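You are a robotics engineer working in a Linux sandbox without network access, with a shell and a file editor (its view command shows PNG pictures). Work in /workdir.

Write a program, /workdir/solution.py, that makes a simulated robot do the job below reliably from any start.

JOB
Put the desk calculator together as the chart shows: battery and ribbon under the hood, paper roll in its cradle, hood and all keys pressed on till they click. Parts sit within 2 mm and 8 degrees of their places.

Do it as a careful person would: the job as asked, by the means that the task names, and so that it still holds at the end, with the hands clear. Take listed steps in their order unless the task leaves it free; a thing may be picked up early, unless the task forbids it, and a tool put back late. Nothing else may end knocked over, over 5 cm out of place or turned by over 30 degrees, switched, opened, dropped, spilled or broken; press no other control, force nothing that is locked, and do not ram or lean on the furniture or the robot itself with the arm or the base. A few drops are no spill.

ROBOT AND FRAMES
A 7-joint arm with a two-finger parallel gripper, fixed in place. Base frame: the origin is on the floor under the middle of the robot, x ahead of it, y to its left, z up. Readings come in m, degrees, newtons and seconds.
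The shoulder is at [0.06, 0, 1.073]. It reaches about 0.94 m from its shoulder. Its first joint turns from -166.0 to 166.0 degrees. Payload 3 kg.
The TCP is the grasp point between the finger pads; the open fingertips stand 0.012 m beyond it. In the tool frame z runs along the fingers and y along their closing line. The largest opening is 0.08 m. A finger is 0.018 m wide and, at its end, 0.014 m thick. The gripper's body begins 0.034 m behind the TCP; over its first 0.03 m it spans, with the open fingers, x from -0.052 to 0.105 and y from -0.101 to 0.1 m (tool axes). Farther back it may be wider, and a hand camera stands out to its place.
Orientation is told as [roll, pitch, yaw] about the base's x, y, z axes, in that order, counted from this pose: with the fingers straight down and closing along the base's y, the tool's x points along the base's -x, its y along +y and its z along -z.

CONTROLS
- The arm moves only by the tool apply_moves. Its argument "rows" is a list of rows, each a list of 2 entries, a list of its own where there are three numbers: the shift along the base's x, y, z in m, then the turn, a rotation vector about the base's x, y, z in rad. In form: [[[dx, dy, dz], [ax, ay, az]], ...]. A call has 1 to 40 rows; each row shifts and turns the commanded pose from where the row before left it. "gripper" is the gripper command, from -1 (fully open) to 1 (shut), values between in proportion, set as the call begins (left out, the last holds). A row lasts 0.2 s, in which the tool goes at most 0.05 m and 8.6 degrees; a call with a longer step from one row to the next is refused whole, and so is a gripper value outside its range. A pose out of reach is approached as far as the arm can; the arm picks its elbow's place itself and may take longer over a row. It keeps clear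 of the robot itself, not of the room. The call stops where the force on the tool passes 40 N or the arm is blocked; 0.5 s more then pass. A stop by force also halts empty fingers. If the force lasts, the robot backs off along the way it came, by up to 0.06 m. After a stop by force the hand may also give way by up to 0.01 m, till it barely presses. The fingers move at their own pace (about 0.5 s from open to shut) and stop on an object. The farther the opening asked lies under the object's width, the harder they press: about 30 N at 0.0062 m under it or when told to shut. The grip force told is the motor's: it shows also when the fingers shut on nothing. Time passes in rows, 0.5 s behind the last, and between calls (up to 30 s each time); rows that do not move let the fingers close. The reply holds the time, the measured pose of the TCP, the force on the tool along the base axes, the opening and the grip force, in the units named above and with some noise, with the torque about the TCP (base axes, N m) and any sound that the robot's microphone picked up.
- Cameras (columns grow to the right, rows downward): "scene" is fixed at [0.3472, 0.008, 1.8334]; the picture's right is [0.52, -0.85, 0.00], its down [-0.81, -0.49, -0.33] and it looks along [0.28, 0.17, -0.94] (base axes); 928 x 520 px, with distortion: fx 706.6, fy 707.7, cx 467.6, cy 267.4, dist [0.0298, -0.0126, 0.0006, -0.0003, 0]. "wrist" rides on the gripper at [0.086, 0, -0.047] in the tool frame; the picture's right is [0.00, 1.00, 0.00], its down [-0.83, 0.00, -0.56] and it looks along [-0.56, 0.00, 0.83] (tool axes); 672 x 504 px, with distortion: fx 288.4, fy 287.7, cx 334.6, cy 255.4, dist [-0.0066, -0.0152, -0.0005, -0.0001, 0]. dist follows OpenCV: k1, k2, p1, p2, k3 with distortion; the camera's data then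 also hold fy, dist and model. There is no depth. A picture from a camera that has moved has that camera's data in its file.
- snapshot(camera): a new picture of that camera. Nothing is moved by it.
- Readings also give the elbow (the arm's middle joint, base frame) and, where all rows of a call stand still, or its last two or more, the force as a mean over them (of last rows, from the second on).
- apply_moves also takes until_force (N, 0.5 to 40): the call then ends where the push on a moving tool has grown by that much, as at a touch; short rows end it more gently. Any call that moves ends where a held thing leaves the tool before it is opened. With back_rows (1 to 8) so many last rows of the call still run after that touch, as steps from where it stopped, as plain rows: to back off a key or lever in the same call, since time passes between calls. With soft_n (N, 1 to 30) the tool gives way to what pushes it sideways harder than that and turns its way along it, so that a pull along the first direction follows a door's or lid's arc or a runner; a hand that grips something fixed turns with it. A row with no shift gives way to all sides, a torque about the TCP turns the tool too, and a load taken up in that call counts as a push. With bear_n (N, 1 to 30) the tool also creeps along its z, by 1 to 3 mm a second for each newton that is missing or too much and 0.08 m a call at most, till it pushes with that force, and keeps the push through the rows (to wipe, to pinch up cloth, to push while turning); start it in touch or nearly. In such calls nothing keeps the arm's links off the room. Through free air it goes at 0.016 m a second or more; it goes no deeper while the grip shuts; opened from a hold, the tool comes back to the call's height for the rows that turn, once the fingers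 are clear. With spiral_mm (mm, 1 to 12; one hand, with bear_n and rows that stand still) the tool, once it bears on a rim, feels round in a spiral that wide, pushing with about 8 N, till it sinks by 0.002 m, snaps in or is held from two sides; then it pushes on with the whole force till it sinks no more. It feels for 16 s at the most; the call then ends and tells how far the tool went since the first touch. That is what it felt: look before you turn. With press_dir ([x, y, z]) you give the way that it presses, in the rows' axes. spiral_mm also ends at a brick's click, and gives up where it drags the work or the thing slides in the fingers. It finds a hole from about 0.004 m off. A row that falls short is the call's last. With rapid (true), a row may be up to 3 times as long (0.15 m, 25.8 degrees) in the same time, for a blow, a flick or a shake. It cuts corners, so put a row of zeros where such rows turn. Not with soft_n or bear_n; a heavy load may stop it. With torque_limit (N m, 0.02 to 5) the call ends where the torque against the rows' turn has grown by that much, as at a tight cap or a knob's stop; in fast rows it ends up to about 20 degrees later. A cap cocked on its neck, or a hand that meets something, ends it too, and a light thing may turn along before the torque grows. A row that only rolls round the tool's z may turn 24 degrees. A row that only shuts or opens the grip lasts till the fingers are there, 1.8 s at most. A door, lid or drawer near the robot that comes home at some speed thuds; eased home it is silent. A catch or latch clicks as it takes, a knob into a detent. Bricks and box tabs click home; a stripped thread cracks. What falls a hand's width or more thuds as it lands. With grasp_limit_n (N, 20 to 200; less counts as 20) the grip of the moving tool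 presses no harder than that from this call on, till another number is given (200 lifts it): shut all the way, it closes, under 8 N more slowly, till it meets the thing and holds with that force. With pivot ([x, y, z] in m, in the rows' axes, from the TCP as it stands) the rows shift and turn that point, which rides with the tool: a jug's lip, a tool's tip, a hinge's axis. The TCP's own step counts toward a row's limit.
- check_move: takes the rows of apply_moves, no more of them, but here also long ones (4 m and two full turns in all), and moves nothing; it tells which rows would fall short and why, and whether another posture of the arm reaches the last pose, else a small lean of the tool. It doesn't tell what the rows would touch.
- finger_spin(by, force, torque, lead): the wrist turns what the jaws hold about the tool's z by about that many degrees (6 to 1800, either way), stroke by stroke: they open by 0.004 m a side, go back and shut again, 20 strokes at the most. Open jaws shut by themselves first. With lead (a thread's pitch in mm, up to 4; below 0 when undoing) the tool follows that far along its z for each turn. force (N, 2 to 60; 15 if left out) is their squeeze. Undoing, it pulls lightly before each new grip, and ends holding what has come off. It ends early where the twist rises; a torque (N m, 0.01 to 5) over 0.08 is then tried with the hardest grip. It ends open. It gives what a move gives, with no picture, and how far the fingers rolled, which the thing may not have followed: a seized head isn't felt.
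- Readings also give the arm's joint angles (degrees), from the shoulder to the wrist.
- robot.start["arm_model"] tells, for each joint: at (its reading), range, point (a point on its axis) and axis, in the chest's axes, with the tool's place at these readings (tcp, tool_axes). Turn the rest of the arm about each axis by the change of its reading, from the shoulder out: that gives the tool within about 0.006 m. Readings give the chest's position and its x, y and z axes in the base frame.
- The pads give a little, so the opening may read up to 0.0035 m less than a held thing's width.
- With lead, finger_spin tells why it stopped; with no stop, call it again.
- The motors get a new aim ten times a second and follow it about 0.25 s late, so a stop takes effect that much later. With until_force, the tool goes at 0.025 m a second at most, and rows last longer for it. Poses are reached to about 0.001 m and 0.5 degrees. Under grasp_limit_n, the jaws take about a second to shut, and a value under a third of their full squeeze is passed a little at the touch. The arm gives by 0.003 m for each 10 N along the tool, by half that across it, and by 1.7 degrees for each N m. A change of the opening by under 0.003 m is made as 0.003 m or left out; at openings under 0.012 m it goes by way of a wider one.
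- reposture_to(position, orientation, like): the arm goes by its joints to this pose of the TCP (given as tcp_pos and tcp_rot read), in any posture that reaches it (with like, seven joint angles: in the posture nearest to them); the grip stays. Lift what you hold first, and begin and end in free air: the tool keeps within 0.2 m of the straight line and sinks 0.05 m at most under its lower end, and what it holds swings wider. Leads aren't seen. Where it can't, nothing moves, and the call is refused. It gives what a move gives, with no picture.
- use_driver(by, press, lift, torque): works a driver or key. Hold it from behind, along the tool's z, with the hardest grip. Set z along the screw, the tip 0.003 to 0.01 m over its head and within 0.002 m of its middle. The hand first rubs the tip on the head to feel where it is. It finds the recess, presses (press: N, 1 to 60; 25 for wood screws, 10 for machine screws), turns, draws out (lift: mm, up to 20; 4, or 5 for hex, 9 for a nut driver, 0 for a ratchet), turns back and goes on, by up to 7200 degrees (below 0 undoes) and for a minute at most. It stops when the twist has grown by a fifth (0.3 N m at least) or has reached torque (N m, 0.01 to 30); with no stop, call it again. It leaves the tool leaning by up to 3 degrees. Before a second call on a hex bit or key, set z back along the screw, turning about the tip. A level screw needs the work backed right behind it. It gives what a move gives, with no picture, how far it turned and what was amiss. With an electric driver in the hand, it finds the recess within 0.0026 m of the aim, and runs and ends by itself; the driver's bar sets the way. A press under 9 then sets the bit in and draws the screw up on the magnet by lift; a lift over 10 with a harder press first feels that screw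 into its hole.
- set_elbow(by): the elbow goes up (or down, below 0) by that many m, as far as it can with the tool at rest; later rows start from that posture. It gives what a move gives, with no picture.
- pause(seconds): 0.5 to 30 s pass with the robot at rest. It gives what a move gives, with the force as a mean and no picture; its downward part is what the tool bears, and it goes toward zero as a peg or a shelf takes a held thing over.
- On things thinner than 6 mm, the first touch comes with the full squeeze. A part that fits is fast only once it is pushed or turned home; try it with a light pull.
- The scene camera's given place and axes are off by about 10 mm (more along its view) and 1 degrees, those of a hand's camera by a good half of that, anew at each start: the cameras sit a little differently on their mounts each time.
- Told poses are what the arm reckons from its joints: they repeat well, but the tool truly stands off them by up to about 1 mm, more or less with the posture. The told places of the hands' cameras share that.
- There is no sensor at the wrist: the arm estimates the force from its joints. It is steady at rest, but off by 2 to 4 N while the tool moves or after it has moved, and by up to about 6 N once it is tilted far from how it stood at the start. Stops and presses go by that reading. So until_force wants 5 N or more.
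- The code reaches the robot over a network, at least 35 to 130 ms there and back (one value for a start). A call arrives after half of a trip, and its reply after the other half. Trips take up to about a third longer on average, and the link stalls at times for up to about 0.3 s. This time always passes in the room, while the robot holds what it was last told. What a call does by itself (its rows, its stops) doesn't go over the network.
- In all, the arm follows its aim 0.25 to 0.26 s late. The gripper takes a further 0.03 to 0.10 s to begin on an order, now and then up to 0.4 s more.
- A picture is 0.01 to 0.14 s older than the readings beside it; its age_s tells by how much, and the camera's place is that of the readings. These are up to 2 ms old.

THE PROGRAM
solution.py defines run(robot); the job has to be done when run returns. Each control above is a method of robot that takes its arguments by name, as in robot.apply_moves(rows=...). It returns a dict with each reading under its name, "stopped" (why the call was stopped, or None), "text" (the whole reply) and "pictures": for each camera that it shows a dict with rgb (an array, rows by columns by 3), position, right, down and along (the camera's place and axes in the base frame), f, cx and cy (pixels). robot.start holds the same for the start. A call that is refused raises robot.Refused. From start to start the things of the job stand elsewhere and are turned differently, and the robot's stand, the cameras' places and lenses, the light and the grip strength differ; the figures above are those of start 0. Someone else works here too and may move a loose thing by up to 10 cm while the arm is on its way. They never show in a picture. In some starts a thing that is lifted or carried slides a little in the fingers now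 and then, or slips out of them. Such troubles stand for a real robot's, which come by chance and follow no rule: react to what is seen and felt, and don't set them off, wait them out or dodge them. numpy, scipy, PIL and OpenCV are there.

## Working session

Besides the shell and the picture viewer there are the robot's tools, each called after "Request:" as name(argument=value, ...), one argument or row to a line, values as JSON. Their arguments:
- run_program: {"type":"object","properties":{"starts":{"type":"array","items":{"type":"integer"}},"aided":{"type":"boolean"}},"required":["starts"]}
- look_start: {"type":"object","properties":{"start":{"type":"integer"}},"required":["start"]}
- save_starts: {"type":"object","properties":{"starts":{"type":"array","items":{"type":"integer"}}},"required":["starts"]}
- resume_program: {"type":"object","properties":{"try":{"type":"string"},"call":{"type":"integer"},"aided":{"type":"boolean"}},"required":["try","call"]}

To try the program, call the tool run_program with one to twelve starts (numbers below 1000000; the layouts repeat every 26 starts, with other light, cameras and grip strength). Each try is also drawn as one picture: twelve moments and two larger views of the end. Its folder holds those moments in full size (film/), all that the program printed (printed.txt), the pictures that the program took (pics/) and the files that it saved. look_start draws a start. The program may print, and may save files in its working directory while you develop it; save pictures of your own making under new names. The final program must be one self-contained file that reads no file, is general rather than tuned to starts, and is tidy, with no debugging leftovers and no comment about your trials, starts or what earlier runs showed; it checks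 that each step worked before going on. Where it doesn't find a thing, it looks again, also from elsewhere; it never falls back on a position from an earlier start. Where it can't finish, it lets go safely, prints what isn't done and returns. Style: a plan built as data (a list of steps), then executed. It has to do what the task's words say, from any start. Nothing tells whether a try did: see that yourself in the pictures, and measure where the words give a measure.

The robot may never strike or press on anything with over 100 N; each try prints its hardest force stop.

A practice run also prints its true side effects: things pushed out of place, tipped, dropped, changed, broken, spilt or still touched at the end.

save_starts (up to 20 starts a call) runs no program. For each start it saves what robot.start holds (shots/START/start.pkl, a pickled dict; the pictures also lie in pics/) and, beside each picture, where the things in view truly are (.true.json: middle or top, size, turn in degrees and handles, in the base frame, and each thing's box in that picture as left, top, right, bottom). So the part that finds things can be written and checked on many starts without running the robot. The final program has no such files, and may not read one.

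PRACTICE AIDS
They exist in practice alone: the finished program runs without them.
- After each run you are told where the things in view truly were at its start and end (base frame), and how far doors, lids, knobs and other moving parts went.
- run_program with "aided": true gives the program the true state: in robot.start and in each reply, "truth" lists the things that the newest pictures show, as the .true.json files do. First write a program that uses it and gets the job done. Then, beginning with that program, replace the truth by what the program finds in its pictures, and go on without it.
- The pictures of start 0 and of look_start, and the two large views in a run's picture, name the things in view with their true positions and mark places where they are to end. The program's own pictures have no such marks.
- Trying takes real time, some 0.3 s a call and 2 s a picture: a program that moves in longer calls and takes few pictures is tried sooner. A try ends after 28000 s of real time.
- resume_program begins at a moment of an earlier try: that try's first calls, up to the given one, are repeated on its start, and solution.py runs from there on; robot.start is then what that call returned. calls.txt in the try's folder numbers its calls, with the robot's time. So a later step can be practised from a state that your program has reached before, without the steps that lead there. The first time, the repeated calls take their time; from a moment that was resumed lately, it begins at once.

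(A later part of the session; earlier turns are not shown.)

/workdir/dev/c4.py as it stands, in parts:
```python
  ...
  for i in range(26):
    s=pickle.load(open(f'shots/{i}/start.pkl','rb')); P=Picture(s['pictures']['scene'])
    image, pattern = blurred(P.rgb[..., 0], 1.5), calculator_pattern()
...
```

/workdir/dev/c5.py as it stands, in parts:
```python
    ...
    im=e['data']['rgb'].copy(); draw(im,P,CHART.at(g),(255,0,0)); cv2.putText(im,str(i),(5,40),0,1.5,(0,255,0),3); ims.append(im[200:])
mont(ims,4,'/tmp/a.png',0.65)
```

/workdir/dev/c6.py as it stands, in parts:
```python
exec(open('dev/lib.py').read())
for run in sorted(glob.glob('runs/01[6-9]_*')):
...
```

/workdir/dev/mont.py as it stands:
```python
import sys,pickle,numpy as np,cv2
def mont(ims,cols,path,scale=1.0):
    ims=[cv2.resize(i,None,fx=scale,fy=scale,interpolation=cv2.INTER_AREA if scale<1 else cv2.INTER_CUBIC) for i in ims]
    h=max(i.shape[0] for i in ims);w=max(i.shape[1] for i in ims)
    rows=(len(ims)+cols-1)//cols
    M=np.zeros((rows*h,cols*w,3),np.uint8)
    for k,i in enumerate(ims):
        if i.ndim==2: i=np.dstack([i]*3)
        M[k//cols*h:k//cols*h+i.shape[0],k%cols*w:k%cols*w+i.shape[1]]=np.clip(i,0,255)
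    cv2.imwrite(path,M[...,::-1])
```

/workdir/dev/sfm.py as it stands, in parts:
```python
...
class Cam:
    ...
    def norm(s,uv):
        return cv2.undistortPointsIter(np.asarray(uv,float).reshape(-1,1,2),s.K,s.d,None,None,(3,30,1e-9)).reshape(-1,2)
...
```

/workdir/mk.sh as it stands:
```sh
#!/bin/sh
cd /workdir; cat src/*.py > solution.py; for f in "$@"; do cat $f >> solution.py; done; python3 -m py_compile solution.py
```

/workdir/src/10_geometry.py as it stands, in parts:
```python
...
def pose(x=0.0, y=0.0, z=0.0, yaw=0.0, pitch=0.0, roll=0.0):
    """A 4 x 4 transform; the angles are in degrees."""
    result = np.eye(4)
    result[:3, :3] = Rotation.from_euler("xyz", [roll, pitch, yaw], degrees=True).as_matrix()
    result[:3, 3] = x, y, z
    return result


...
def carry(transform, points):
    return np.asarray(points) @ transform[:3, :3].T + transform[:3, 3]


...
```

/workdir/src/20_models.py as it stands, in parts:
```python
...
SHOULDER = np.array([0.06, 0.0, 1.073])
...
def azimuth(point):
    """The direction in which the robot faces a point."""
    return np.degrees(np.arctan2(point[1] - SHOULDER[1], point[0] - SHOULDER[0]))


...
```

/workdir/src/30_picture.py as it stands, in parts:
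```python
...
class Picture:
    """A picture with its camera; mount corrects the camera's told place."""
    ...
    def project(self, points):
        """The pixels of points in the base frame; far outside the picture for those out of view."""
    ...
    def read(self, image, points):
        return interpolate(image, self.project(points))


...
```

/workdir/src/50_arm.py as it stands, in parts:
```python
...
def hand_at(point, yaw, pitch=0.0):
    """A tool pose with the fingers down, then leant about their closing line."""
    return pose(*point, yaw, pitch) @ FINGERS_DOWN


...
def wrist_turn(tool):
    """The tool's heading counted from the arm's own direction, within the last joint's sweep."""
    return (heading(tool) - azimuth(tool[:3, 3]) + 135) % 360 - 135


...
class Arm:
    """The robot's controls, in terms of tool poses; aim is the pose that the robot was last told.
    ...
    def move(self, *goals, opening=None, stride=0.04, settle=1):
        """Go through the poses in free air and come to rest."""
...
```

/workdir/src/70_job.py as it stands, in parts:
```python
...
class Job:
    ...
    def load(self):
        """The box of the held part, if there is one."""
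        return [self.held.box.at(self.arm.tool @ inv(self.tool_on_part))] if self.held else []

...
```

```bash
cd /workdir && cat > dev/exp6.py <<'EOF'

def run(robot):
    arm=Arm(robot)
    def q(t): print(t,arm.state['joint angles'],arm.state['tcp_pos'],arm.state['elbow'],arm.state['stopped'],arm.state['time_s'])
    q('start')
    arm.state=robot.set_elbow(by=0.3); q('elbow'); print(arm.state['text'][:300])
    arm.aim=arm.tool
    goal=hand_at((0.1,0.48,1.04),85)
    try: arm.move(goal)
    except Trouble as t: print(t)
    q('moved')
    arm.state=robot.set_elbow(by=0.3); q('elbow'); print(arm.state['text'][:300])
    arm.aim=arm.tool
    try: arm.move(hand_at((0.1,0.62,0.98),85))
    except Trouble as t: print(t)
    q('moved')
    arm.state=robot.set_elbow(by=0.3); q('elbow'); print(arm.state['text'][:300])
    arm.state=robot.reposture_to(position=[0.1,0.48,1.04],orientation=[0,0,85],like=[85,10,0,120,0,55,0]); q('reposture')
EOF
./mk.sh dev/exp6.py
```

```text
(no output)
```

Request:
run_program(
  starts=[27],
  aided=true,
)

```text
start 27: the program crashed; ended at 10 s after 8 calls; force stops 0; side effects: none; picture: runs/023_start27/film.png
truly, at the start (base frame, m): desk calculator middle [0.109, 0.673, 0.813], turned 87.0 degrees; block battery middle [0.533, 0.669, 0.789], turned 143.0 degrees; ribbon cassette middle [0.396, 0.692, 0.789], turned -5.0 degrees; calculator paper roll middle [-0.073, 0.742, 0.802], turned -4.0 degrees; seven keycap middle [0.27, 0.702, 0.787], turned 0.0 degrees; eight keycap middle [0.276, 0.639, 0.787], turned -125.0 degrees; nine keycap middle [0.096, 0.531, 0.787], turned 121.0 degrees; clear keycap middle [-0.086, 0.633, 0.787], turned -75.0 degrees; four keycap middle [0.283, 0.76, 0.787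], turned 91.0 degrees; five keycap middle [-0.207, 0.56, 0.787], turned 44.0 degrees; six keycap middle [0.399, 0.554, 0.787], turned -50.0 degrees; subtotal keycap middle [0.345, 0.671, 0.787], turned -29.0 degrees; one keycap middle [0.234, 0.533, 0.787], turned -33.0 degrees; two keycap middle [0.414, 0.748, 0.787], turned 40.0 degrees; three keycap middle [-0.042, 0.617, 0.787], turned 119.0 degrees; add keycap middle [-0.201, 0.679, 0.787], turned -100.0 degrees
truly, at the end (base frame, m): desk calculator middle [0.109, 0.673, 0.813], turned 87.0 degrees; block battery middle [0.533, 0.669, 0.789], turned 143.0 degrees; ribbon cassette middle [0.396, 0.692, 0.789], turned -5.0 degrees; calculator paper roll middle [-0.073, 0.742, 0.802], turned -4.0 degrees; seven keycap middle [0.27, 0.702, 0.787], turned 0.0 degrees; eight keycap middle [0.276, 0.639, 0.787], turned -125.0 degrees; nine keycap middle [0.096, 0.531, 0.787], turned 121.0 degrees; clear keycap middle [-0.086, 0.633, 0.787], turned -75.0 degrees; four keycap middle [0.283, 0.76, 0.787], turned 91.0 degrees; five keycap middle [-0.207, 0.56, 0.787], turned 44.0 degrees; six keycap middle [0.399, 0.554, 0.787], turned -50.0 degrees; subtotal keycap middle [0.345, 0.671, 0.787], turned -29.0 degrees; one keycap middle [0.234, 0.533, 0.787], turned -33.0 degrees; two keycap middle [0.414, 0.748, 0.787], turned 40.0 degrees; three keycap middle [-0.042, 0.617, 0.787], turned 119.0 degrees; add keycap middle [-0.201, 0.679, 0.787], turned -100.0 degrees
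start [65.5, -38.8, 47.4, 134.4, 28.4, 76.0, 98.4] [-0.1674, 0.3523, 1.1248] [-0.059, -0.115, 1.3537] None 0.0
elbow [68.3, -37.1, 45.5, 134.6, 26.5, 74.9, 100.1] [-0.1674, 0.3523, 1.1248] [-0.048, -0.112, 1.3601] None 0.9
time_s: 0.9
tcp_pos: [-0.1674, 0.3523, 1.1248]
tcp_rot: [0.0, 0.0, -0.1]
force: [-1.4, -0.3, -0.1]
moment: [0.1, -0.16, -0.02]
width: 0.0801
grip_force: 0.0
joint angles: [68.3, -37.1, 45.5, 134.6, 26.5, 74.9, 100.1]
elbow: [-0.048, -0.112, 1.3601]
out of reach, approached as far as the arm can: row
the arm fell short of a pose
moved [20.6, -75.9, 59.9, 133.5, 58.7, 100.7, 32.0] [-0.0782, 0.3945, 1.0967] [-0.242, -0.038, 1.1899] None 4.8
elbow [20.6, -75.9, 59.9, 133.4, 58.7, 100.7, 32.0] [-0.0782, 0.3946, 1.0967] [-0.242, -0.038, 1.1899] None 5.6
time_s: 5.6
tcp_pos: [-0.0782, 0.3946, 1.0967]
tcp_rot: [0.1, 0.1, 28.4]
force: [-3.1, 0.6, -1.7]
moment: [-0.06, -0.41, -0.03]
width: 0.0801
grip_force: 0.2
joint angles: [20.6, -75.9, 59.9, 133.4, 58.7, 100.7, 32.0]
elbow: [-0.242, -0.038, 1.1899]
out of reach, approached as far as the arm can: ro
the arm fell short of a pose
moved [-7.1, -83.2, 70.4, 122.2, 73.5, 102.7, -8.8] [0.0108, 0.507, 1.0378] [-0.238, 0.1161, 1.1381] None 8.8
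elbow [-7.1, -83.2, 70.4, 122.2, 73.5, 102.7, -8.8] [0.0108, 0.507, 1.0379] [-0.238, 0.1161, 1.1381] None 9.7
time_s: 9.7
tcp_pos: [0.0108, 0.507, 1.0379]
tcp_rot: [0.1, 0.1, 56.5]
force: [-3.1, -1.3, -0.1]
moment: [0.36, -0.43, 0.14]
width: 0.0801
grip_force: 0.1
joint angles: [-7.1, -83.2, 70.4, 122.2, 73.5, 102.7, -8.8]
elbow: [-0.238, 0.1161, 1.1381]
out of reach, approached as far as the arm can: row 1
Traceback (most recent call last):
  File "solution.py", line 1739, in run
    arm.state=robot.reposture_to(position=[0.1,0.48,1.04],orientation=[0,0,85],like=[85,10,0,120,0,55,0]); q('reposture')
              ~~~~~~~~~~~~~~~~~~^^^^^^^^^^^^^^^^^^^^^^^^^^^^^^^^^^^^^^^^^^^^^^^^^^^^^^^^^^^^^^^^^^^^^^^^^
Refused: it found no way there; nothing moved
```

View /workdir/runs/023_start27/film.png

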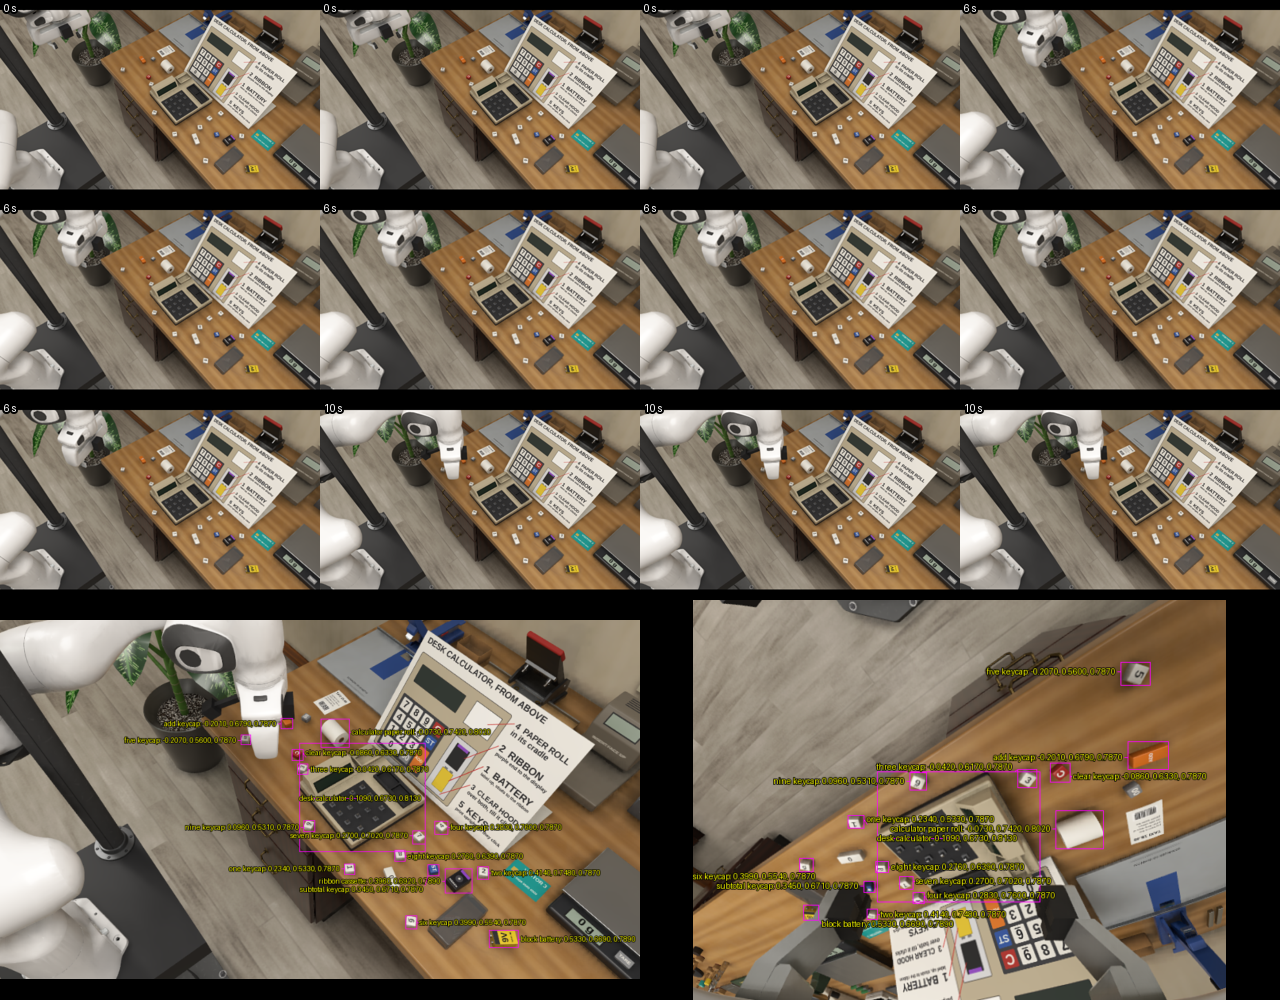

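```bash
cd /workdir && cat runs/023_start27/printed.txt | grep -i "out of"; python3 -c "
import pickle
s=pickle.load(open('shots/27/start.pkl','rb')); print(s.keys()); print(s['text'][:1500]); print({k:v for k,v in s['arm_model'].items() if k not in ('point','axis')})"; cat runs/023_start27/calls.txt
```

```text
out of reach, approached as far as the arm can: row
out of reach, approached as far as the arm can: ro
out of reach, approached as far as the arm can: row 1
dict_keys(['stopped', 'text', 'time_s', 'tcp_pos', 'tcp_rot', 'force', 'moment', 'width', 'grip_force', 'joint angles', 'elbow', 'chest position', 'chest axes', 'pictures', 'arm_model'])
time_s: 0.0
tcp_pos: [-0.1674, 0.3523, 1.1248]
tcp_rot: [0.0, 0.0, -0.1]
force: [0.0, 0.0, 0.0]
moment: [0.0, 0.0, 0.0]
width: 0.0801
grip_force: 0.0
joint angles: [65.5, -38.8, 47.4, 134.4, 28.4, 76.0, 98.4]
elbow: [-0.059, -0.115, 1.3537]
chest position: [-0.0001, 0.0, 1.0731]
chest axes: [[1.0, 0.0, 0.0], [0.0, 1.0, 0.0], [0.0, 0.0, 1.0]]
{'at': [65.47, -38.77, 47.39, 134.39, 28.39, 75.96, 98.41], 'range': [[-164.0, 164.0], [-99.0, 99.0], [-164.0, 164.0], [6.0, 174.0], [-164.0, 164.0], [-33.0, 179.0], [-209.0, 119.0]], 'slides': [False, False, False, False, False, False, False], 'tcp': [-0.1672, 0.3523, 0.0517], 'tool_axes': [[-1.0, 0.0021, 0.0004], [0.0021, 1.0, 0.0001], [-0.0004, 0.0001, -1.0]]}
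1 0.9 s set_elbow
2 3.8 s apply_moves
3 4.8 s apply_moves
4 5.6 s set_elbow
5 7.9 s apply_moves
6 8.8 s apply_moves
7 9.7 s set_elbow
```

```bash
cd /workdir && cat > /tmp/t.py <<'EOF'
exec(open('dev/lib.py').read())
ims=[]
for i in (27,1,25,32,43,51,54,53,6):
    s=pickle.load(open(f'shots/{i}/start.pkl','rb')); P=Picture(s['pictures']['scene']); im=s['pictures']['scene']['rgb'].copy()
    for x in np.arange(-0.3,0.41,0.1):
        for y in np.arange(-0.3,0.31,0.1):
            u=P.project(np.array([x,y,0.74])); cv2.circle(im,tuple(u.astype(int)),3,(255,0,0) if abs(x)>1e-6 and abs(y)>1e-6 else (0,255,0) if abs(x)<1e-6 else (0,128,255),-1)
    cv2.putText(im,'%d %s'%(i,np.round(P.eye,2)),(5,30),0,1,(0,255,0),2); ims.append(im)
mont(ims,3,'/tmp/a.png',0.7)
EOF
python3 /tmp/t.py; for r in runs/01[3-9]_*/dev.txt; do echo $r $(grep -o "q([-0-9]* [-0-9]* " $r | tr -d 'q(' | awk '{a=$2<0?-$2:$2; if(a>m)m=a} END{print "max|q3|",m}') $(grep -c STRAIGHTEN $r) $(grep -c "fell short" $r); done
```

```text
runs/013_start0/dev.txt max|q3| 0 0
runs/013_start1/dev.txt max|q3| 0 0
runs/013_start13/dev.txt max|q3| 0 12
runs/013_start2/dev.txt max|q3| 0 0
runs/016_start1/dev.txt max|q3| 54 4 16
runs/016_start10/dev.txt max|q3| 58 6 0
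runs/016_start11/dev.txt max|q3| 52 3 0
runs/016_start12/dev.txt max|q3| 48 1 32
runs/016_start14/dev.txt max|q3| 51 3 0
runs/016_start2/dev.txt max|q3| 35 3 0
runs/016_start3/dev.txt max|q3| 42 3 32
runs/016_start4/dev.txt max|q3| 42 2 0
runs/016_start5/dev.txt max|q3| 37 3 0
runs/016_start6/dev.txt max|q3| 68 8 33
runs/016_start7/dev.txt max|q3| 49 2 2
runs/016_start8/dev.txt max|q3| 45 1 2
runs/017_start15/dev.txt max|q3| 72 1 0
runs/017_start16/dev.txt max|q3| 67 9 0
runs/017_start17/dev.txt max|q3| 59 4 0
runs/017_start18/dev.txt max|q3| 112 5 0
runs/018_start19/dev.txt max|q3| 63 17 0
runs/018_start20/dev.txt max|q3| 55 112 0
runs/018_start21/dev.txt max|q3| 55 44 0
runs/018_start22/dev.txt max|q3| 26 0 0
runs/019_start0/dev.txt max|q3| 124 10 4
runs/019_start16/dev.txt max|q3| 48 7 0
runs/019_start17/dev.txt max|q3| 46 5 6
runs/019_start23/dev.txt max|q3| 72 13 0
runs/019_start24/dev.txt max|q3| 62 5 0
runs/019_start25/dev.txt max|q3| 56 3 0
```

View /tmp/a.png

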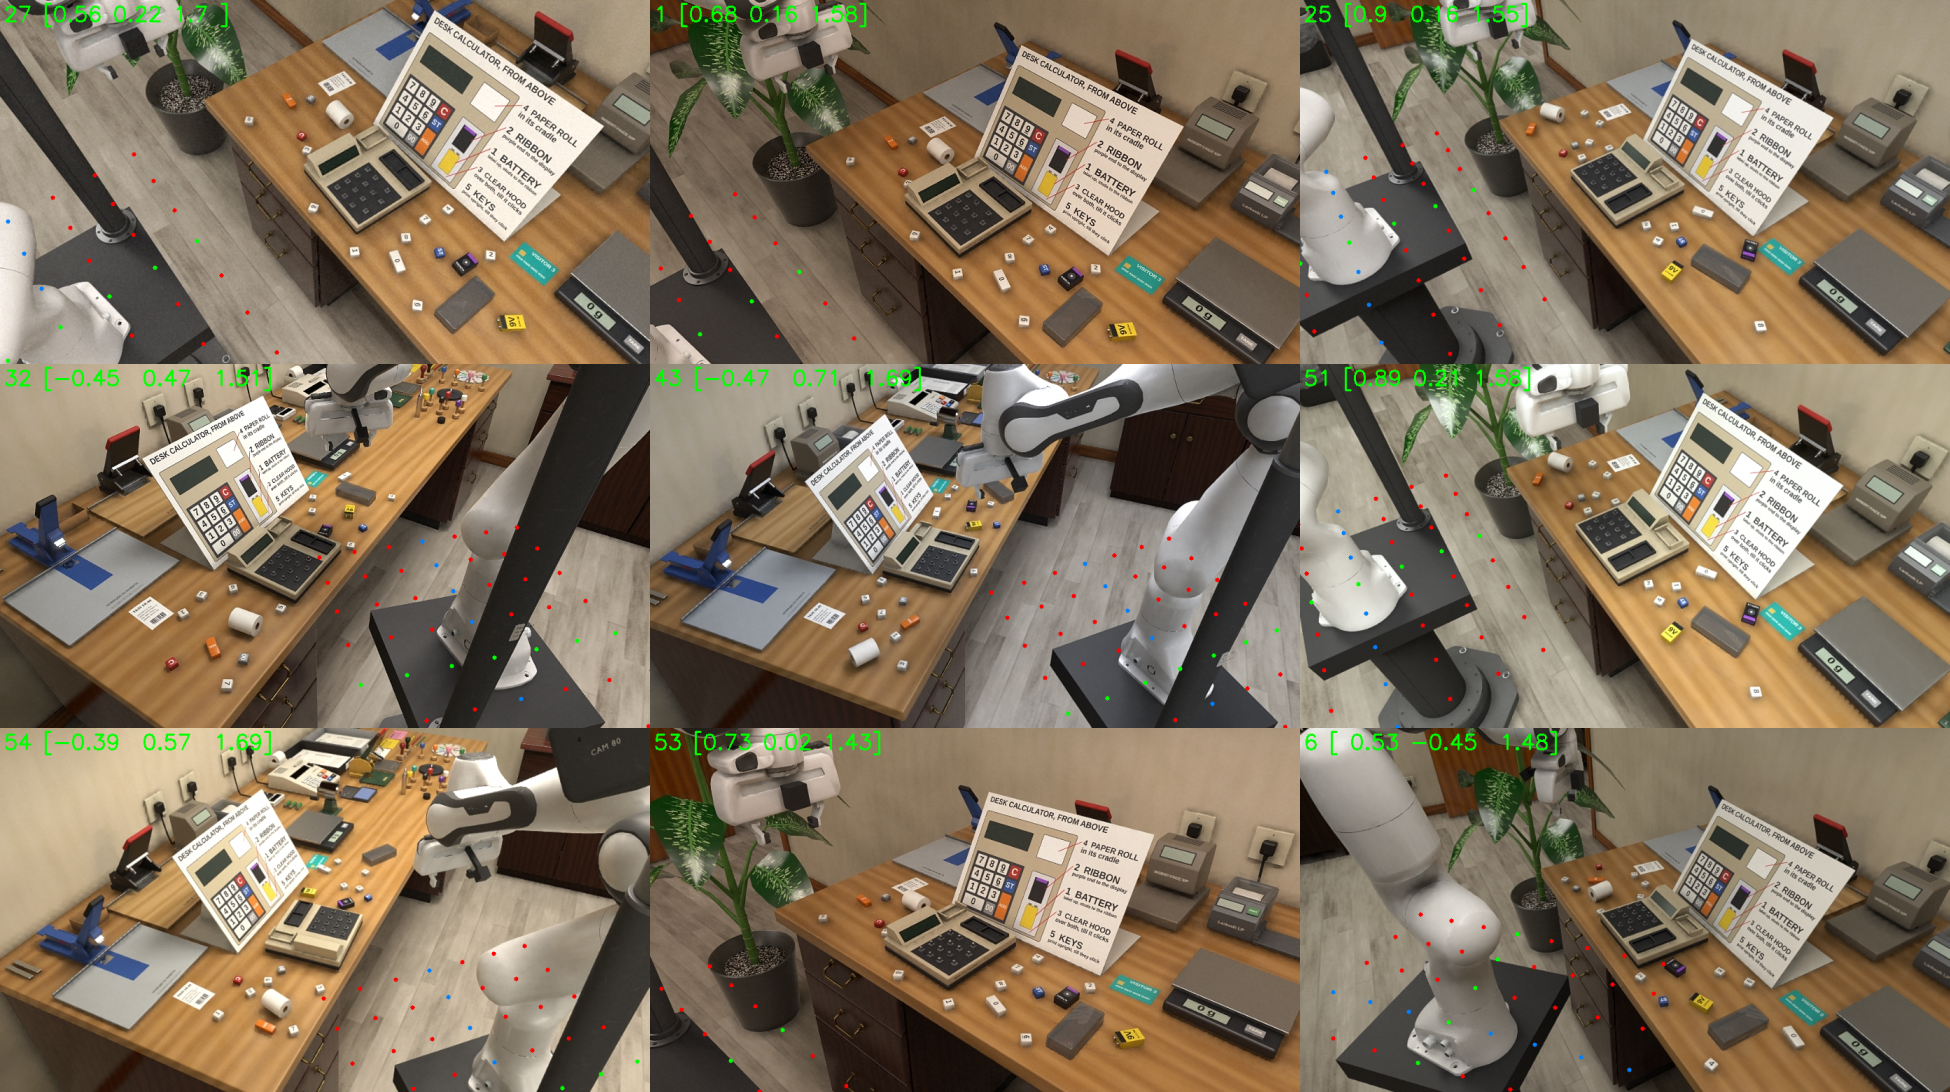

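```bash
cd /workdir && ls runs/023_start27/film runs/023_start27/pics; cat > /tmp/t.py <<'EOF'
exec(open('dev/lib.py').read())
ims=[]
for i in (27,54,43,51):
    s=pickle.load(open(f'shots/{i}/start.pkl','rb')); P=Picture(s['pictures']['scene']); im=s['pictures']['scene']['rgb'].copy()
    for z in np.arange(0.74,1.9,0.1):
        u=P.project(np.array([-0.12,0.17,z])); cv2.circle(im,tuple(u.astype(int)),4,(255,0,0),-1); cv2.putText(im,'%.2f'%z,tuple(u.astype(int)+[8,0]),0,0.5,(255,255,0),1)
    ims.append(im)
f=sorted(glob.glob('runs/023_start27/film/*'))
ims+=[cv2.imread(f[k])[...,::-1] for k in (5,11)]
mont(ims,2,'/tmp/a.png',0.9)
EOF
python3 /tmp/t.py
```

```text
runs/023_start27/film:
00_0s.png
01_0s.png
02_0s.png
03_6s.png
04_6s.png
05_6s.png
06_6s.png
07_6s.png
08_6s.png
09_10s.png
10_10s.png
11_10s.png

runs/023_start27/pics:
000_scene.json
000_scene.png
000_wrist.json
000_wrist.png
```

View /tmp/a.png

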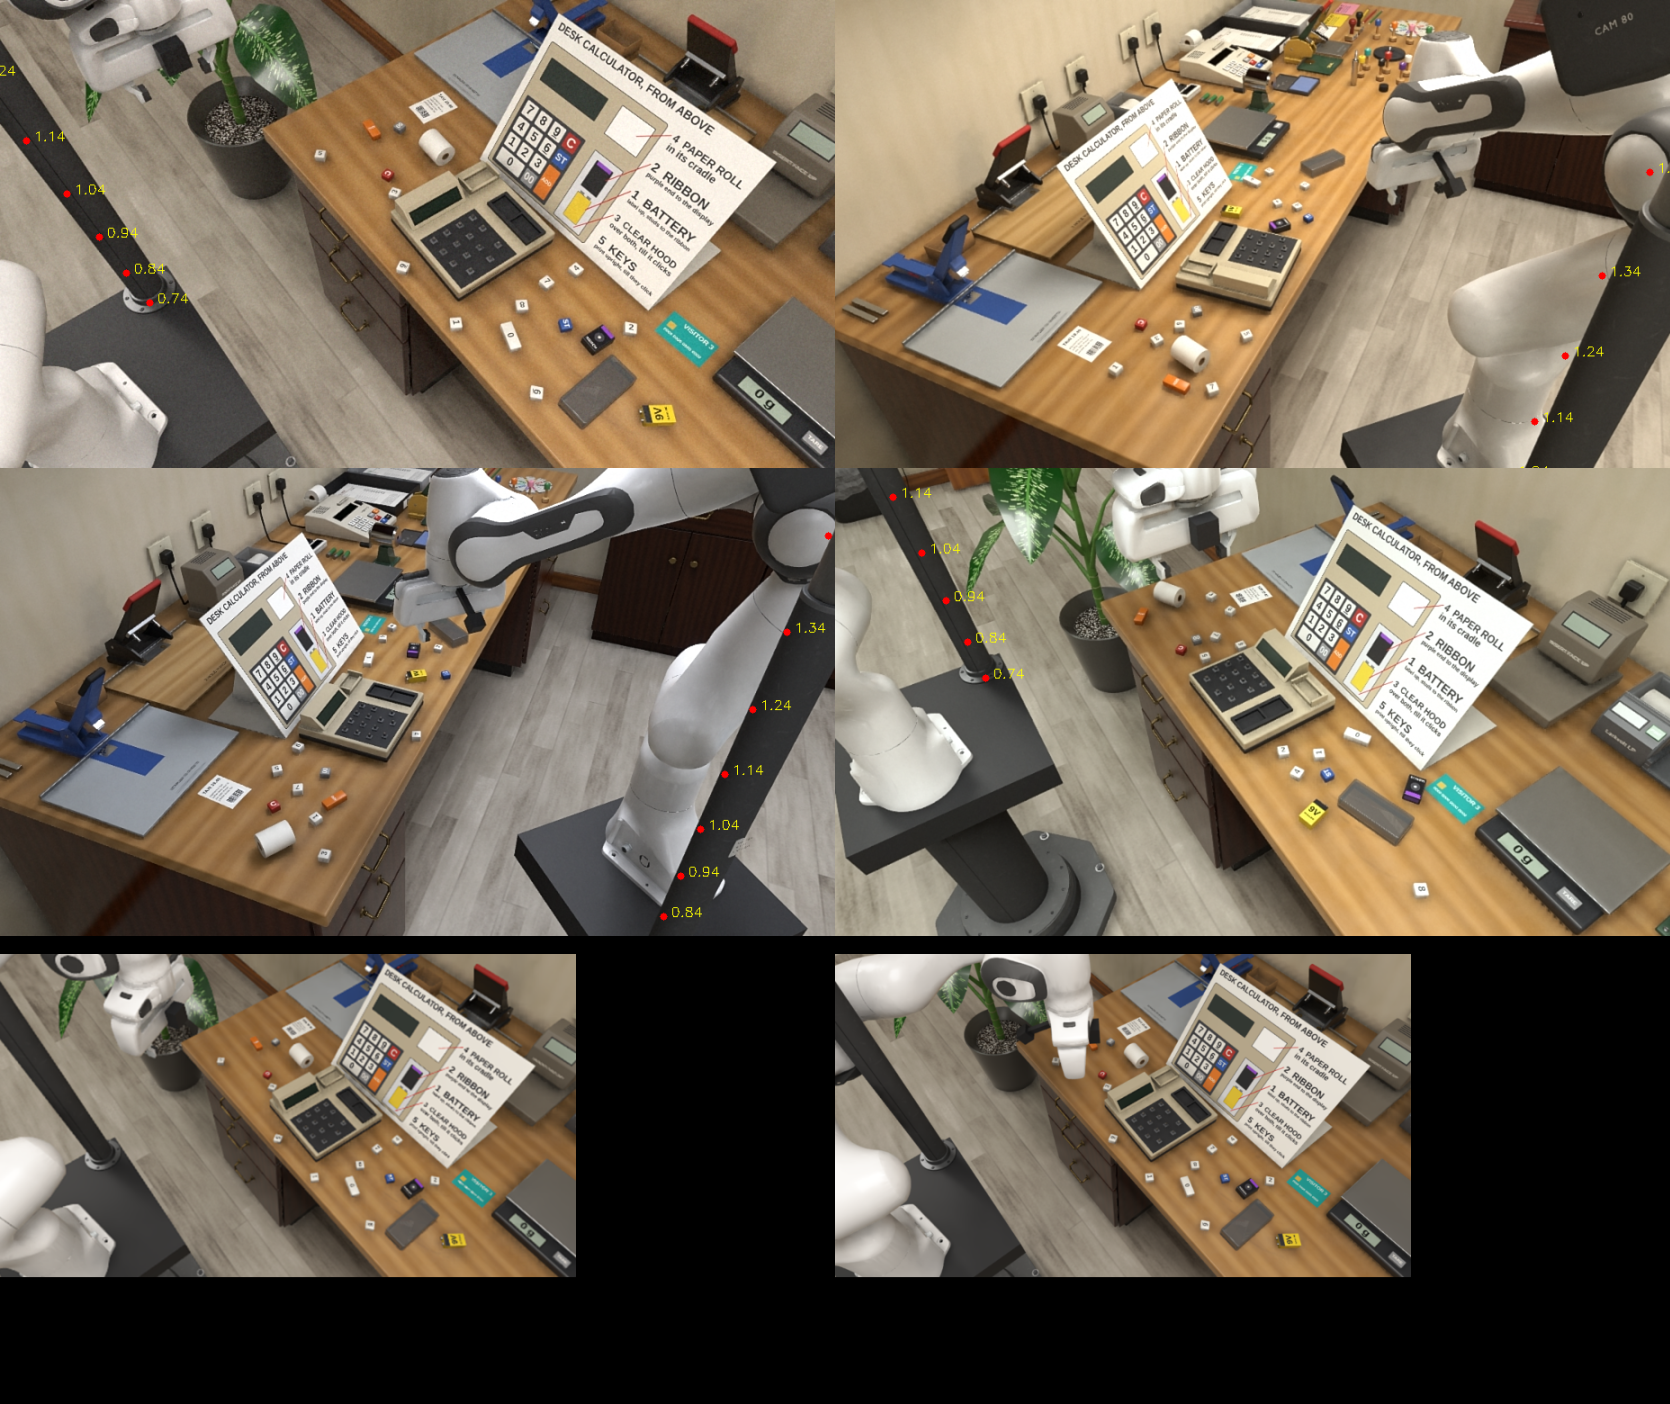

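```bash
cd /workdir && cat > /tmp/t.py <<'EOF'
exec(open('dev/lib.py').read())
for i in range(66):
    s=pickle.load(open(f'shots/{i}/start.pkl','rb')); m=s['arm_model']; P=np.array(m['point'])+[0,0,1.073]
    if azimuth(s['tcp_pos'])>75 or abs(s['joint angles'][2])>15:
        E,W=P[3],P[4]; t=np.clip((np.array([-0.15,0.16])-E[:2])@(W-E)[:2]/((W-E)[:2]@(W-E)[:2]),0,1); c=E+t*(W-E)
        print(i,i%26,'az %.0f'%azimuth(s['tcp_pos']),np.round(s['joint angles']),'E',np.round(E,2),'W',np.round(W,2),'nearest',np.round(c,3),'%.3f'%np.linalg.norm(c[:2]-[-0.15,0.16]))
EOF
python3 /tmp/t.py
cat > dev/exp6.py <<'EOF'

def run(robot):
    arm=Arm(robot)
    def q(t): print(t,arm.state['joint angles'],arm.state['tcp_pos'],arm.state['elbow'],arm.state['stopped'],arm.state['time_s'],arm.state['text'].split('elbow')[1].split('\n',1)[-1][:300])
    q('start')
    print(robot.check_move(rows=[[[0.27,0.13,-0.08],[0,0,1.48]]])['text'][:600])
    print(robot.check_move(rows=[[[0.4,0.0,0],[0,0,0]]])['text'][:600])
    print(robot.check_move(rows=[[[0.0,0.0,0.3],[0,0,0]],[[0.4,0.0,0],[0,0,0]]])['text'][:600])
    print(robot.check_move(rows=[[[0.0,0.15,0.0],[0,0,0]],[[0.4,0.0,0],[0,0,0]]])['text'][:600])
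    for pos,o,like in (([0.1,0.48,1.04],[0,0,85],[85,10,0,120,0,55,0]),):
        try:
            arm.state=robot.reposture_to(position=pos,orientation=o,like=like); q('reposture')
        except robot.Refused as r: print(r)
EOF
./mk.sh dev/exp6.py
```

```text
1 1 az 113 [ 66.  -7.  45. 121.   6.  64. 108.] E [0.01 0.04 1.39] W [-0.11  0.4   1.3 ] nearest [-0.042  0.198  1.352] 0.115
6 6 az 89 [ 64. -11.  23. 130.   5.  60.  85.] E [0.04 0.03 1.4 ] W [0.06 0.4  1.27] nearest [0.046 0.146 1.359] 0.196
7 7 az -21 [  6. -17. -26. 136.  -8.  60. -15.] E [ 0.04 -0.04  1.4 ] W [ 0.4  -0.14  1.28] nearest [ 0.042 -0.038  1.397] 0.276
14 14 az 98 [ 59. -26.  34. 132.  15.  70.  85.] E [-0.02 -0.04  1.39] W [-0.01  0.35  1.33] nearest [-0.014  0.155  1.359] 0.136
18 18 az 92 [ 49. -14.  41. 126.  10.  65.  85.] E [0.01 0.02 1.39] W [0.03 0.41 1.31] nearest [0.016 0.151 1.365] 0.166
22 22 az -14 [  7. -14. -20. 138.  -6.  55.  -9.] E [ 0.06 -0.03  1.4 ] W [ 0.42 -0.09  1.25] nearest [ 0.064 -0.028  1.398] 0.284
25 25 az 100 [ 51. -23.  46. 133.  18.  64.  86.] E [-0.03 -0.02  1.39] W [-0.03  0.36  1.29] nearest [-0.03   0.159  1.342] 0.120
27 1 az 123 [ 66. -39.  47. 134.  28.  76.  98.] E [-0.06 -0.12  1.35] W [-0.15  0.27  1.33] nearest [-0.129  0.165  1.338] 0.021
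29 3 az 88 [ 72.  -6.  15. 120.   2.  66.  87.] E [0.05 0.05 1.4 ] W [0.07 0.43 1.31] nearest [0.058 0.15  1.374] 0.208
30 4 az 84 [ 75. -31.   8. 148.   5.  63.  80.] E [ 0.03 -0.08  1.39] W [0.08 0.29 1.28] nearest [0.057 0.129 1.327] 0.210
39 13 az 77 [ 76. -11.   1. 120.   0.  70.  77.] E [0.06 0.02 1.4 ] W [0.15 0.4  1.35] nearest [0.084 0.106 1.388] 0.240
50 24 az 76 [ 75. -24.   1. 134.   0.  70.  75.] E [ 0.04 -0.05  1.39] W [0.14 0.32 1.34] nearest [0.084 0.099 1.374] 0.242
53 1 az 99 [ 59. -29.  35. 136.  17.  69.  84.] E [-0.03 -0.06  1.38] W [-0.02  0.33  1.32] nearest [-0.022  0.156  1.349] 0.128
56 4 az 88 [ 68. -20.  18. 137.   7.  62.  82.] E [ 0.02 -0.02  1.4 ] W [0.07 0.35 1.29] nearest [0.042 0.138 1.351] 0.193
58 6 az 92 [ 67. -26.  24. 149.  12.  56.  82.] E [ 0.   -0.05  1.39] W [0.03 0.31 1.24] nearest [0.019 0.145 1.309] 0.170
```

Request:
run_program(
  starts=[27],
  aided=true,
)

```text
start 27: the program ran to its end; ended at 0 s after 5 calls; force stops 0; side effects: none; picture: runs/024_start27/film.png
truly, at the start (base frame, m): desk calculator middle [0.109, 0.673, 0.813], turned 87.0 degrees; block battery middle [0.533, 0.669, 0.789], turned 143.0 degrees; ribbon cassette middle [0.396, 0.692, 0.789], turned -5.0 degrees; calculator paper roll middle [-0.073, 0.742, 0.802], turned -4.0 degrees; seven keycap middle [0.27, 0.702, 0.787], turned 0.0 degrees; eight keycap middle [0.276, 0.639, 0.787], turned -125.0 degrees; nine keycap middle [0.096, 0.531, 0.787], turned 121.0 degrees; clear keycap middle [-0.086, 0.633, 0.787], turned -75.0 degrees; four keycap middle [0.283, 0.76, 0.787], turned 91.0 degrees; five keycap middle [-0.207, 0.56, 0.787], turned 44.0 degrees; six keycap middle [0.399, 0.554, 0.787],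 turned -50.0 degrees; subtotal keycap middle [0.345, 0.671, 0.787], turned -29.0 degrees; one keycap middle [0.234, 0.533, 0.787], turned -33.0 degrees; two keycap middle [0.414, 0.748, 0.787], turned 40.0 degrees; three keycap middle [-0.042, 0.617, 0.787], turned 119.0 degrees; add keycap middle [-0.201, 0.679, 0.787], turned -100.0 degrees
truly, at the end (base frame, m): desk calculator middle [0.109, 0.673, 0.813], turned 87.0 degrees; block battery middle [0.533, 0.669, 0.789], turned 143.0 degrees; ribbon cassette middle [0.396, 0.692, 0.789], turned -5.0 degrees; calculator paper roll middle [-0.073, 0.742, 0.802], turned -4.0 degrees; seven keycap middle [0.27, 0.702, 0.787], turned 0.0 degrees; eight keycap middle [0.276, 0.639, 0.787], turned -125.0 degrees; nine keycap middle [0.096, 0.531, 0.787], turned 121.0 degrees; clear keycap middle [-0.086, 0.633, 0.787], turned -75.0 degrees; four keycap middle [0.283, 0.76, 0.787], turned 91.0 degrees; five keycap middle [-0.207, 0.56, 0.787], turned 44.0 degrees; six keycap middle [0.399, 0.554, 0.787], turned -50.0 degrees; subtotal keycap middle [0.345, 0.671, 0.787], turned -29.0 degrees; one keycap middle [0.234, 0.533, 0.787], turned -33.0 degrees; two keycap middle [0.414, 0.748, 0.787], turned 40.0 degrees; three keycap middle [-0.042, 0.617, 0.787], turned 119.0 degrees; add keycap middle [-0.201, 0.679, 0.787], turned -100.0 degrees
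start [65.5, -38.8, 47.4, 134.4, 28.4, 76.0, 98.4] [-0.1674, 0.3523, 1.1248] [-0.059, -0.115, 1.3537] None 0.0 chest position: [-0.0001, 0.0, 1.0731]
chest axes: [[1.0, 0.0, 0.0], [0.0, 1.0, 0.0], [0.0, 0.0, 1.0]]
would fall short: row 1 (row 1: the arm would meet the robot's body; short by 0.207 m and 57.0 degrees; another posture of the arm reaches the last pose)
would fall short: row 1 (row 1: the arm would meet the robot's body; short by 0.286 m and 0.0 degrees; another posture of the arm reaches the last pose)
would fall short: row 1, 2 (row 1: the arm would meet the robot's body; short by 0.187 m and 0.0 degrees; another posture of the arm reaches the last pose)
would fall short: row 2 (row 2: the arm would meet the robot's body; short by 0.263 m and 0.0 degrees; another posture of the arm reaches the last pose)
it found no way there; nothing moved
```

```bash
cd /workdir && grep -B3 "TROUBLE.*fell short" runs/016_start1/dev.txt | grep "#" | cut -c1-170 | head -12; cat runs/016_start1/printed.txt | head; cat > dev/exp6.py <<'EOF'

def polar(az,r,z,turn,pitch):
    return hand_at(carry(pose(*SHOULDER[:2],0,az),[r,0,z]),az,pitch)@pose(yaw=-turn)
def rows_of(poses):
    return [[np.round(b[:3,3]-a[:3,3],4).tolist(),np.round(Rotation.from_matrix(b[:3,:3]@a[:3,:3].T).as_rotvec(),4).tolist()] for a,b in zip(poses,poses[1:])]
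def run(robot):
    arm=Arm(robot); T=arm.tool; az=azimuth(T[:3,3]); r=np.linalg.norm(T[:2,3]-SHOULDER[:2]); z=T[2,3]; w=wrist_turn(T)
    print(np.round(polar(az,r,z,w,0)-T,3).max())
    for s,rt,zt,p in product((20,40),(0.15,0.3),(1.6,1.8,1.95),(-45,-90,-135)):
        keys=np.array([(az,r,z,w,0),(az+s,r,z+0.1,w/2,0),(az+s,(r+rt)/2+0.05,(z+zt)/2+0.1,0,p/2),(az+s,rt,zt,0,p),(az,rt,zt,0,p),(az-30,rt,zt,0,p),(70,rt,zt,0,p),(70,0.4,(1.1+zt)/2,0,p/2),(70,0.48,1.1,0,0)])
        try: t=robot.check_move(rows=rows_of([polar(*k) for k in keys]))['text']
        except robot.Refused as e: t='REF '+str(e)
        print(s,rt,zt,p,t[:110])
EOF
./mk.sh dev/exp6.py
```

```text
   #431 STRAIGHTEN [83.1, -9.3, 2.8, 134.3, 0.5, 55.1, -0.4] None
   #432 t713 n15 op31  [65.64 285.32 259.44 | -0.2 -0.2 12.6] e(-4.1 -3.7 138.1) w31.0 F(-0 0 0) q(105 10 9)  
   #433 t714 n2   [64.50 284.35 263.64 | -0.1 -0.3 12.6] e(-1.2 -1.0 -25.8) w31.0 F(-1 0 -1) q(105 10 9)  
   #434 t715 n7 op31  [64.19 284.53 263.84 | -0.1 -0.3 13.2] e(-5.6 -4.5 142.5) w31.0 F(-1 -0 -1) q(105 10 9)  
   #435 t716 n2   [62.33 283.93 273.14 | -0.1 -0.2 13.1] e(-1.9 -0.6 -20.7) w31.0 F(1 -1 1) q(105 10 9)  
   #436 t717 n7 op31  [62.42 284.03 273.14 | -0.1 -0.2 13.1] e(-7.4 -5.0 151.8) w31.0 F(-0 -0 1) q(104 10 9)  
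   #437 t718 n2   [60.96 283.35 276.74 | -0.1 -0.2 13.1] e(-1.5 -0.7 -26.4) w31.0 F(-0 -0 -0) q(105 10 9)  
   #438 t718 n7 op31  [60.87 283.24 277.44 | -0.1 -0.2 13.1] e(-8.9 -5.8 156.1) w31.0 F(-1 0 -1) q(105 10 9)  
   #439 t719 n2   [58.98 283.14 286.14 | -0.1 -0.2 13.1] e(-1.9 -0.1 -21.3) w31.0 F(-1 -1 1) q(105 10 9)  
fit the 00: the arm fell short of a pose
get clear: the arm fell short of a pose
fit the 00: the arm fell short of a pose
get clear: the arm fell short of a pose
fit the 00: the arm fell short of a pose
get clear: the arm fell short of a pose
fit the 00: the arm fell short of a pose
get clear: the arm fell short of a pose
review []
The calculator is put together.
```

Request:
run_program(
  starts=[27],
  aided=true,
)

```text
start 27: the program ran to its end; ended at 2 s after 36 calls; force stops 0; side effects: none; picture: runs/025_start27/film.png
truly, at the start (base frame, m): desk calculator middle [0.109, 0.673, 0.813], turned 87.0 degrees; block battery middle [0.533, 0.669, 0.789], turned 143.0 degrees; ribbon cassette middle [0.396, 0.692, 0.789], turned -5.0 degrees; calculator paper roll middle [-0.073, 0.742, 0.802], turned -4.0 degrees; seven keycap middle [0.27, 0.702, 0.787], turned 0.0 degrees; eight keycap middle [0.276, 0.639, 0.787], turned -125.0 degrees; nine keycap middle [0.096, 0.531, 0.787], turned 121.0 degrees; clear keycap middle [-0.086, 0.633, 0.787], turned -75.0 degrees; four keycap middle [0.283, 0.76, 0.787], turned 91.0 degrees; five keycap middle [-0.207, 0.56, 0.787], turned 44.0 degrees; six keycap middle [0.399, 0.554, 0.787], turned -50.0 degrees; subtotal keycap middle [0.345, 0.671, 0.787], turned -29.0 degrees; one keycap middle [0.234, 0.533, 0.787], turned -33.0 degrees; two keycap middle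 [0.414, 0.748, 0.787], turned 40.0 degrees; three keycap middle [-0.042, 0.617, 0.787], turned 119.0 degrees; add keycap middle [-0.201, 0.679, 0.787], turned -100.0 degrees
truly, at the end (base frame, m): desk calculator middle [0.109, 0.673, 0.813], turned 87.0 degrees; block battery middle [0.533, 0.669, 0.789], turned 143.0 degrees; ribbon cassette middle [0.396, 0.692, 0.789], turned -5.0 degrees; calculator paper roll middle [-0.073, 0.742, 0.802], turned -4.0 degrees; seven keycap middle [0.27, 0.702, 0.787], turned 0.0 degrees; eight keycap middle [0.276, 0.639, 0.787], turned -125.0 degrees; nine keycap middle [0.096, 0.531, 0.787], turned 121.0 degrees; clear keycap middle [-0.086, 0.633, 0.787], turned -75.0 degrees; four keycap middle [0.283, 0.76, 0.787], turned 91.0 degrees; five keycap middle [-0.207, 0.56, 0.787], turned 44.0 degrees; six keycap middle [0.399, 0.554, 0.787], turned -50.0 degrees; subtotal keycap middle [0.345, 0.671, 0.787], turned -29.0 degrees; one keycap middle [0.234, 0.533, 0.787], turned -33.0 degrees; two keycap middle [0.414, 0.748, 0.787], turned 40.0 degrees; three keycap middle [-0.042, 0.617, 0.787], turned 119.0 degrees; add keycap middle [-0.201, 0.679, 0.787], turned -100.0 degrees
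3, 4, 5, 6, 7, 8 (row 1: the arm would meet the robot's body; short by 0.043 m and
20 0.3 1.95 -135 would fall short: row 1, 2, 3, 4, 5, 6, 7, 8 (row 1: the arm would meet the robot's body; short by 0.043 m and
40 0.15 1.6 -45 would fall short: row 1, 2, 3, 4, 5, 6, 7, 8 (row 1: the arm would meet the robot's body; short by 0.251 m and
40 0.15 1.6 -90 would fall short: row 1, 2, 3, 4, 5, 6, 7, 8 (row 1: the arm would meet the robot's body; short by 0.251 m and
40 0.15 1.6 -135 would fall short: row 1, 2, 3, 4, 5, 6, 7, 8 (row 1: the arm would meet the robot's body; short by 0.251 m and
40 0.15 1.8 -45 would fall short: row 1, 2, 3, 4, 5, 6, 7, 8 (row 1: the arm would meet the robot's body; short by 0.251 m and
40 0.15 1.8 -90 would fall short: row 1, 2, 3, 4, 5, 6, 7, 8 (row 1: the arm would meet the robot's body; short by 0.251 m and
40 0.15 1.8 -135 would fall short: row 1, 2, 3, 4, 5, 6, 7, 8 (row 1: the arm would meet the robot's body; short by 0.251 m and
40 0.15 1.95 -45 would fall short: row 1, 2, 3, 4, 5, 6, 7, 8 (row 1: the arm would meet the robot's body; short by 0.251 m and
40 0.15 1.95 -90 would fall short: row 1, 2, 3, 4, 5, 6, 7, 8 (row 1: the arm would meet the robot's body; short by 0.251 m and
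40 0.15 1.95 -135 would fall short: row 1, 2, 3, 4, 5, 6, 7, 8 (row 1: the arm would meet the robot's body; short by 0.251 m and
40 0.3 1.6 -45 would fall short: row 1, 2, 3, 4, 5, 6, 7, 8 (row 1: the arm would meet the robot's body; short by 0.251 m and
40 0.3 1.6 -90 would fall short: row 1, 2, 3, 4, 5, 6, 7, 8 (row 1: the arm would meet the robot's body; short by 0.251 m and
40 0.3 1.6 -135 would fall short: row 1, 2, 3, 4, 5, 6, 7, 8 (row 1: the arm would meet the robot's body; short by 0.251 m and
40 0.3 1.8 -45 would fall short: row 1, 2, 3, 4, 5, 6, 7, 8 (row 1: the arm would meet the robot's body; short by 0.251 m and
40 0.3 1.8 -90 would fall short: row 1, 2, 3, 4, 5, 6, 7, 8 (row 1: the arm would meet the robot's body; short by 0.251 m and
40 0.3 1.8 -135 would fall short: row 1, 2, 3, 4, 5, 6, 7, 8 (row 1: the arm would meet the robot's body; short by 0.251 m and
40 0.3 1.95 -45 would fall short: row 1, 2, 3, 4, 5, 6, 7, 8 (row 1: the arm would meet the robot's body; short by 0.251 m and
40 0.3 1.95 -90 would fall short: row 1, 2, 3, 4, 5, 6, 7, 8 (row 1: the arm would meet the robot's body; short by 0.251 m and
40 0.3 1.95 -135 would fall short: row 1, 2, 3, 4, 5, 6, 7, 8 (row 1: the arm would meet the robot's body; short by 0.251 m and
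```

```bash
cd /workdir && ./mk.sh dev/hooks.py
```

```text
(no output)
```

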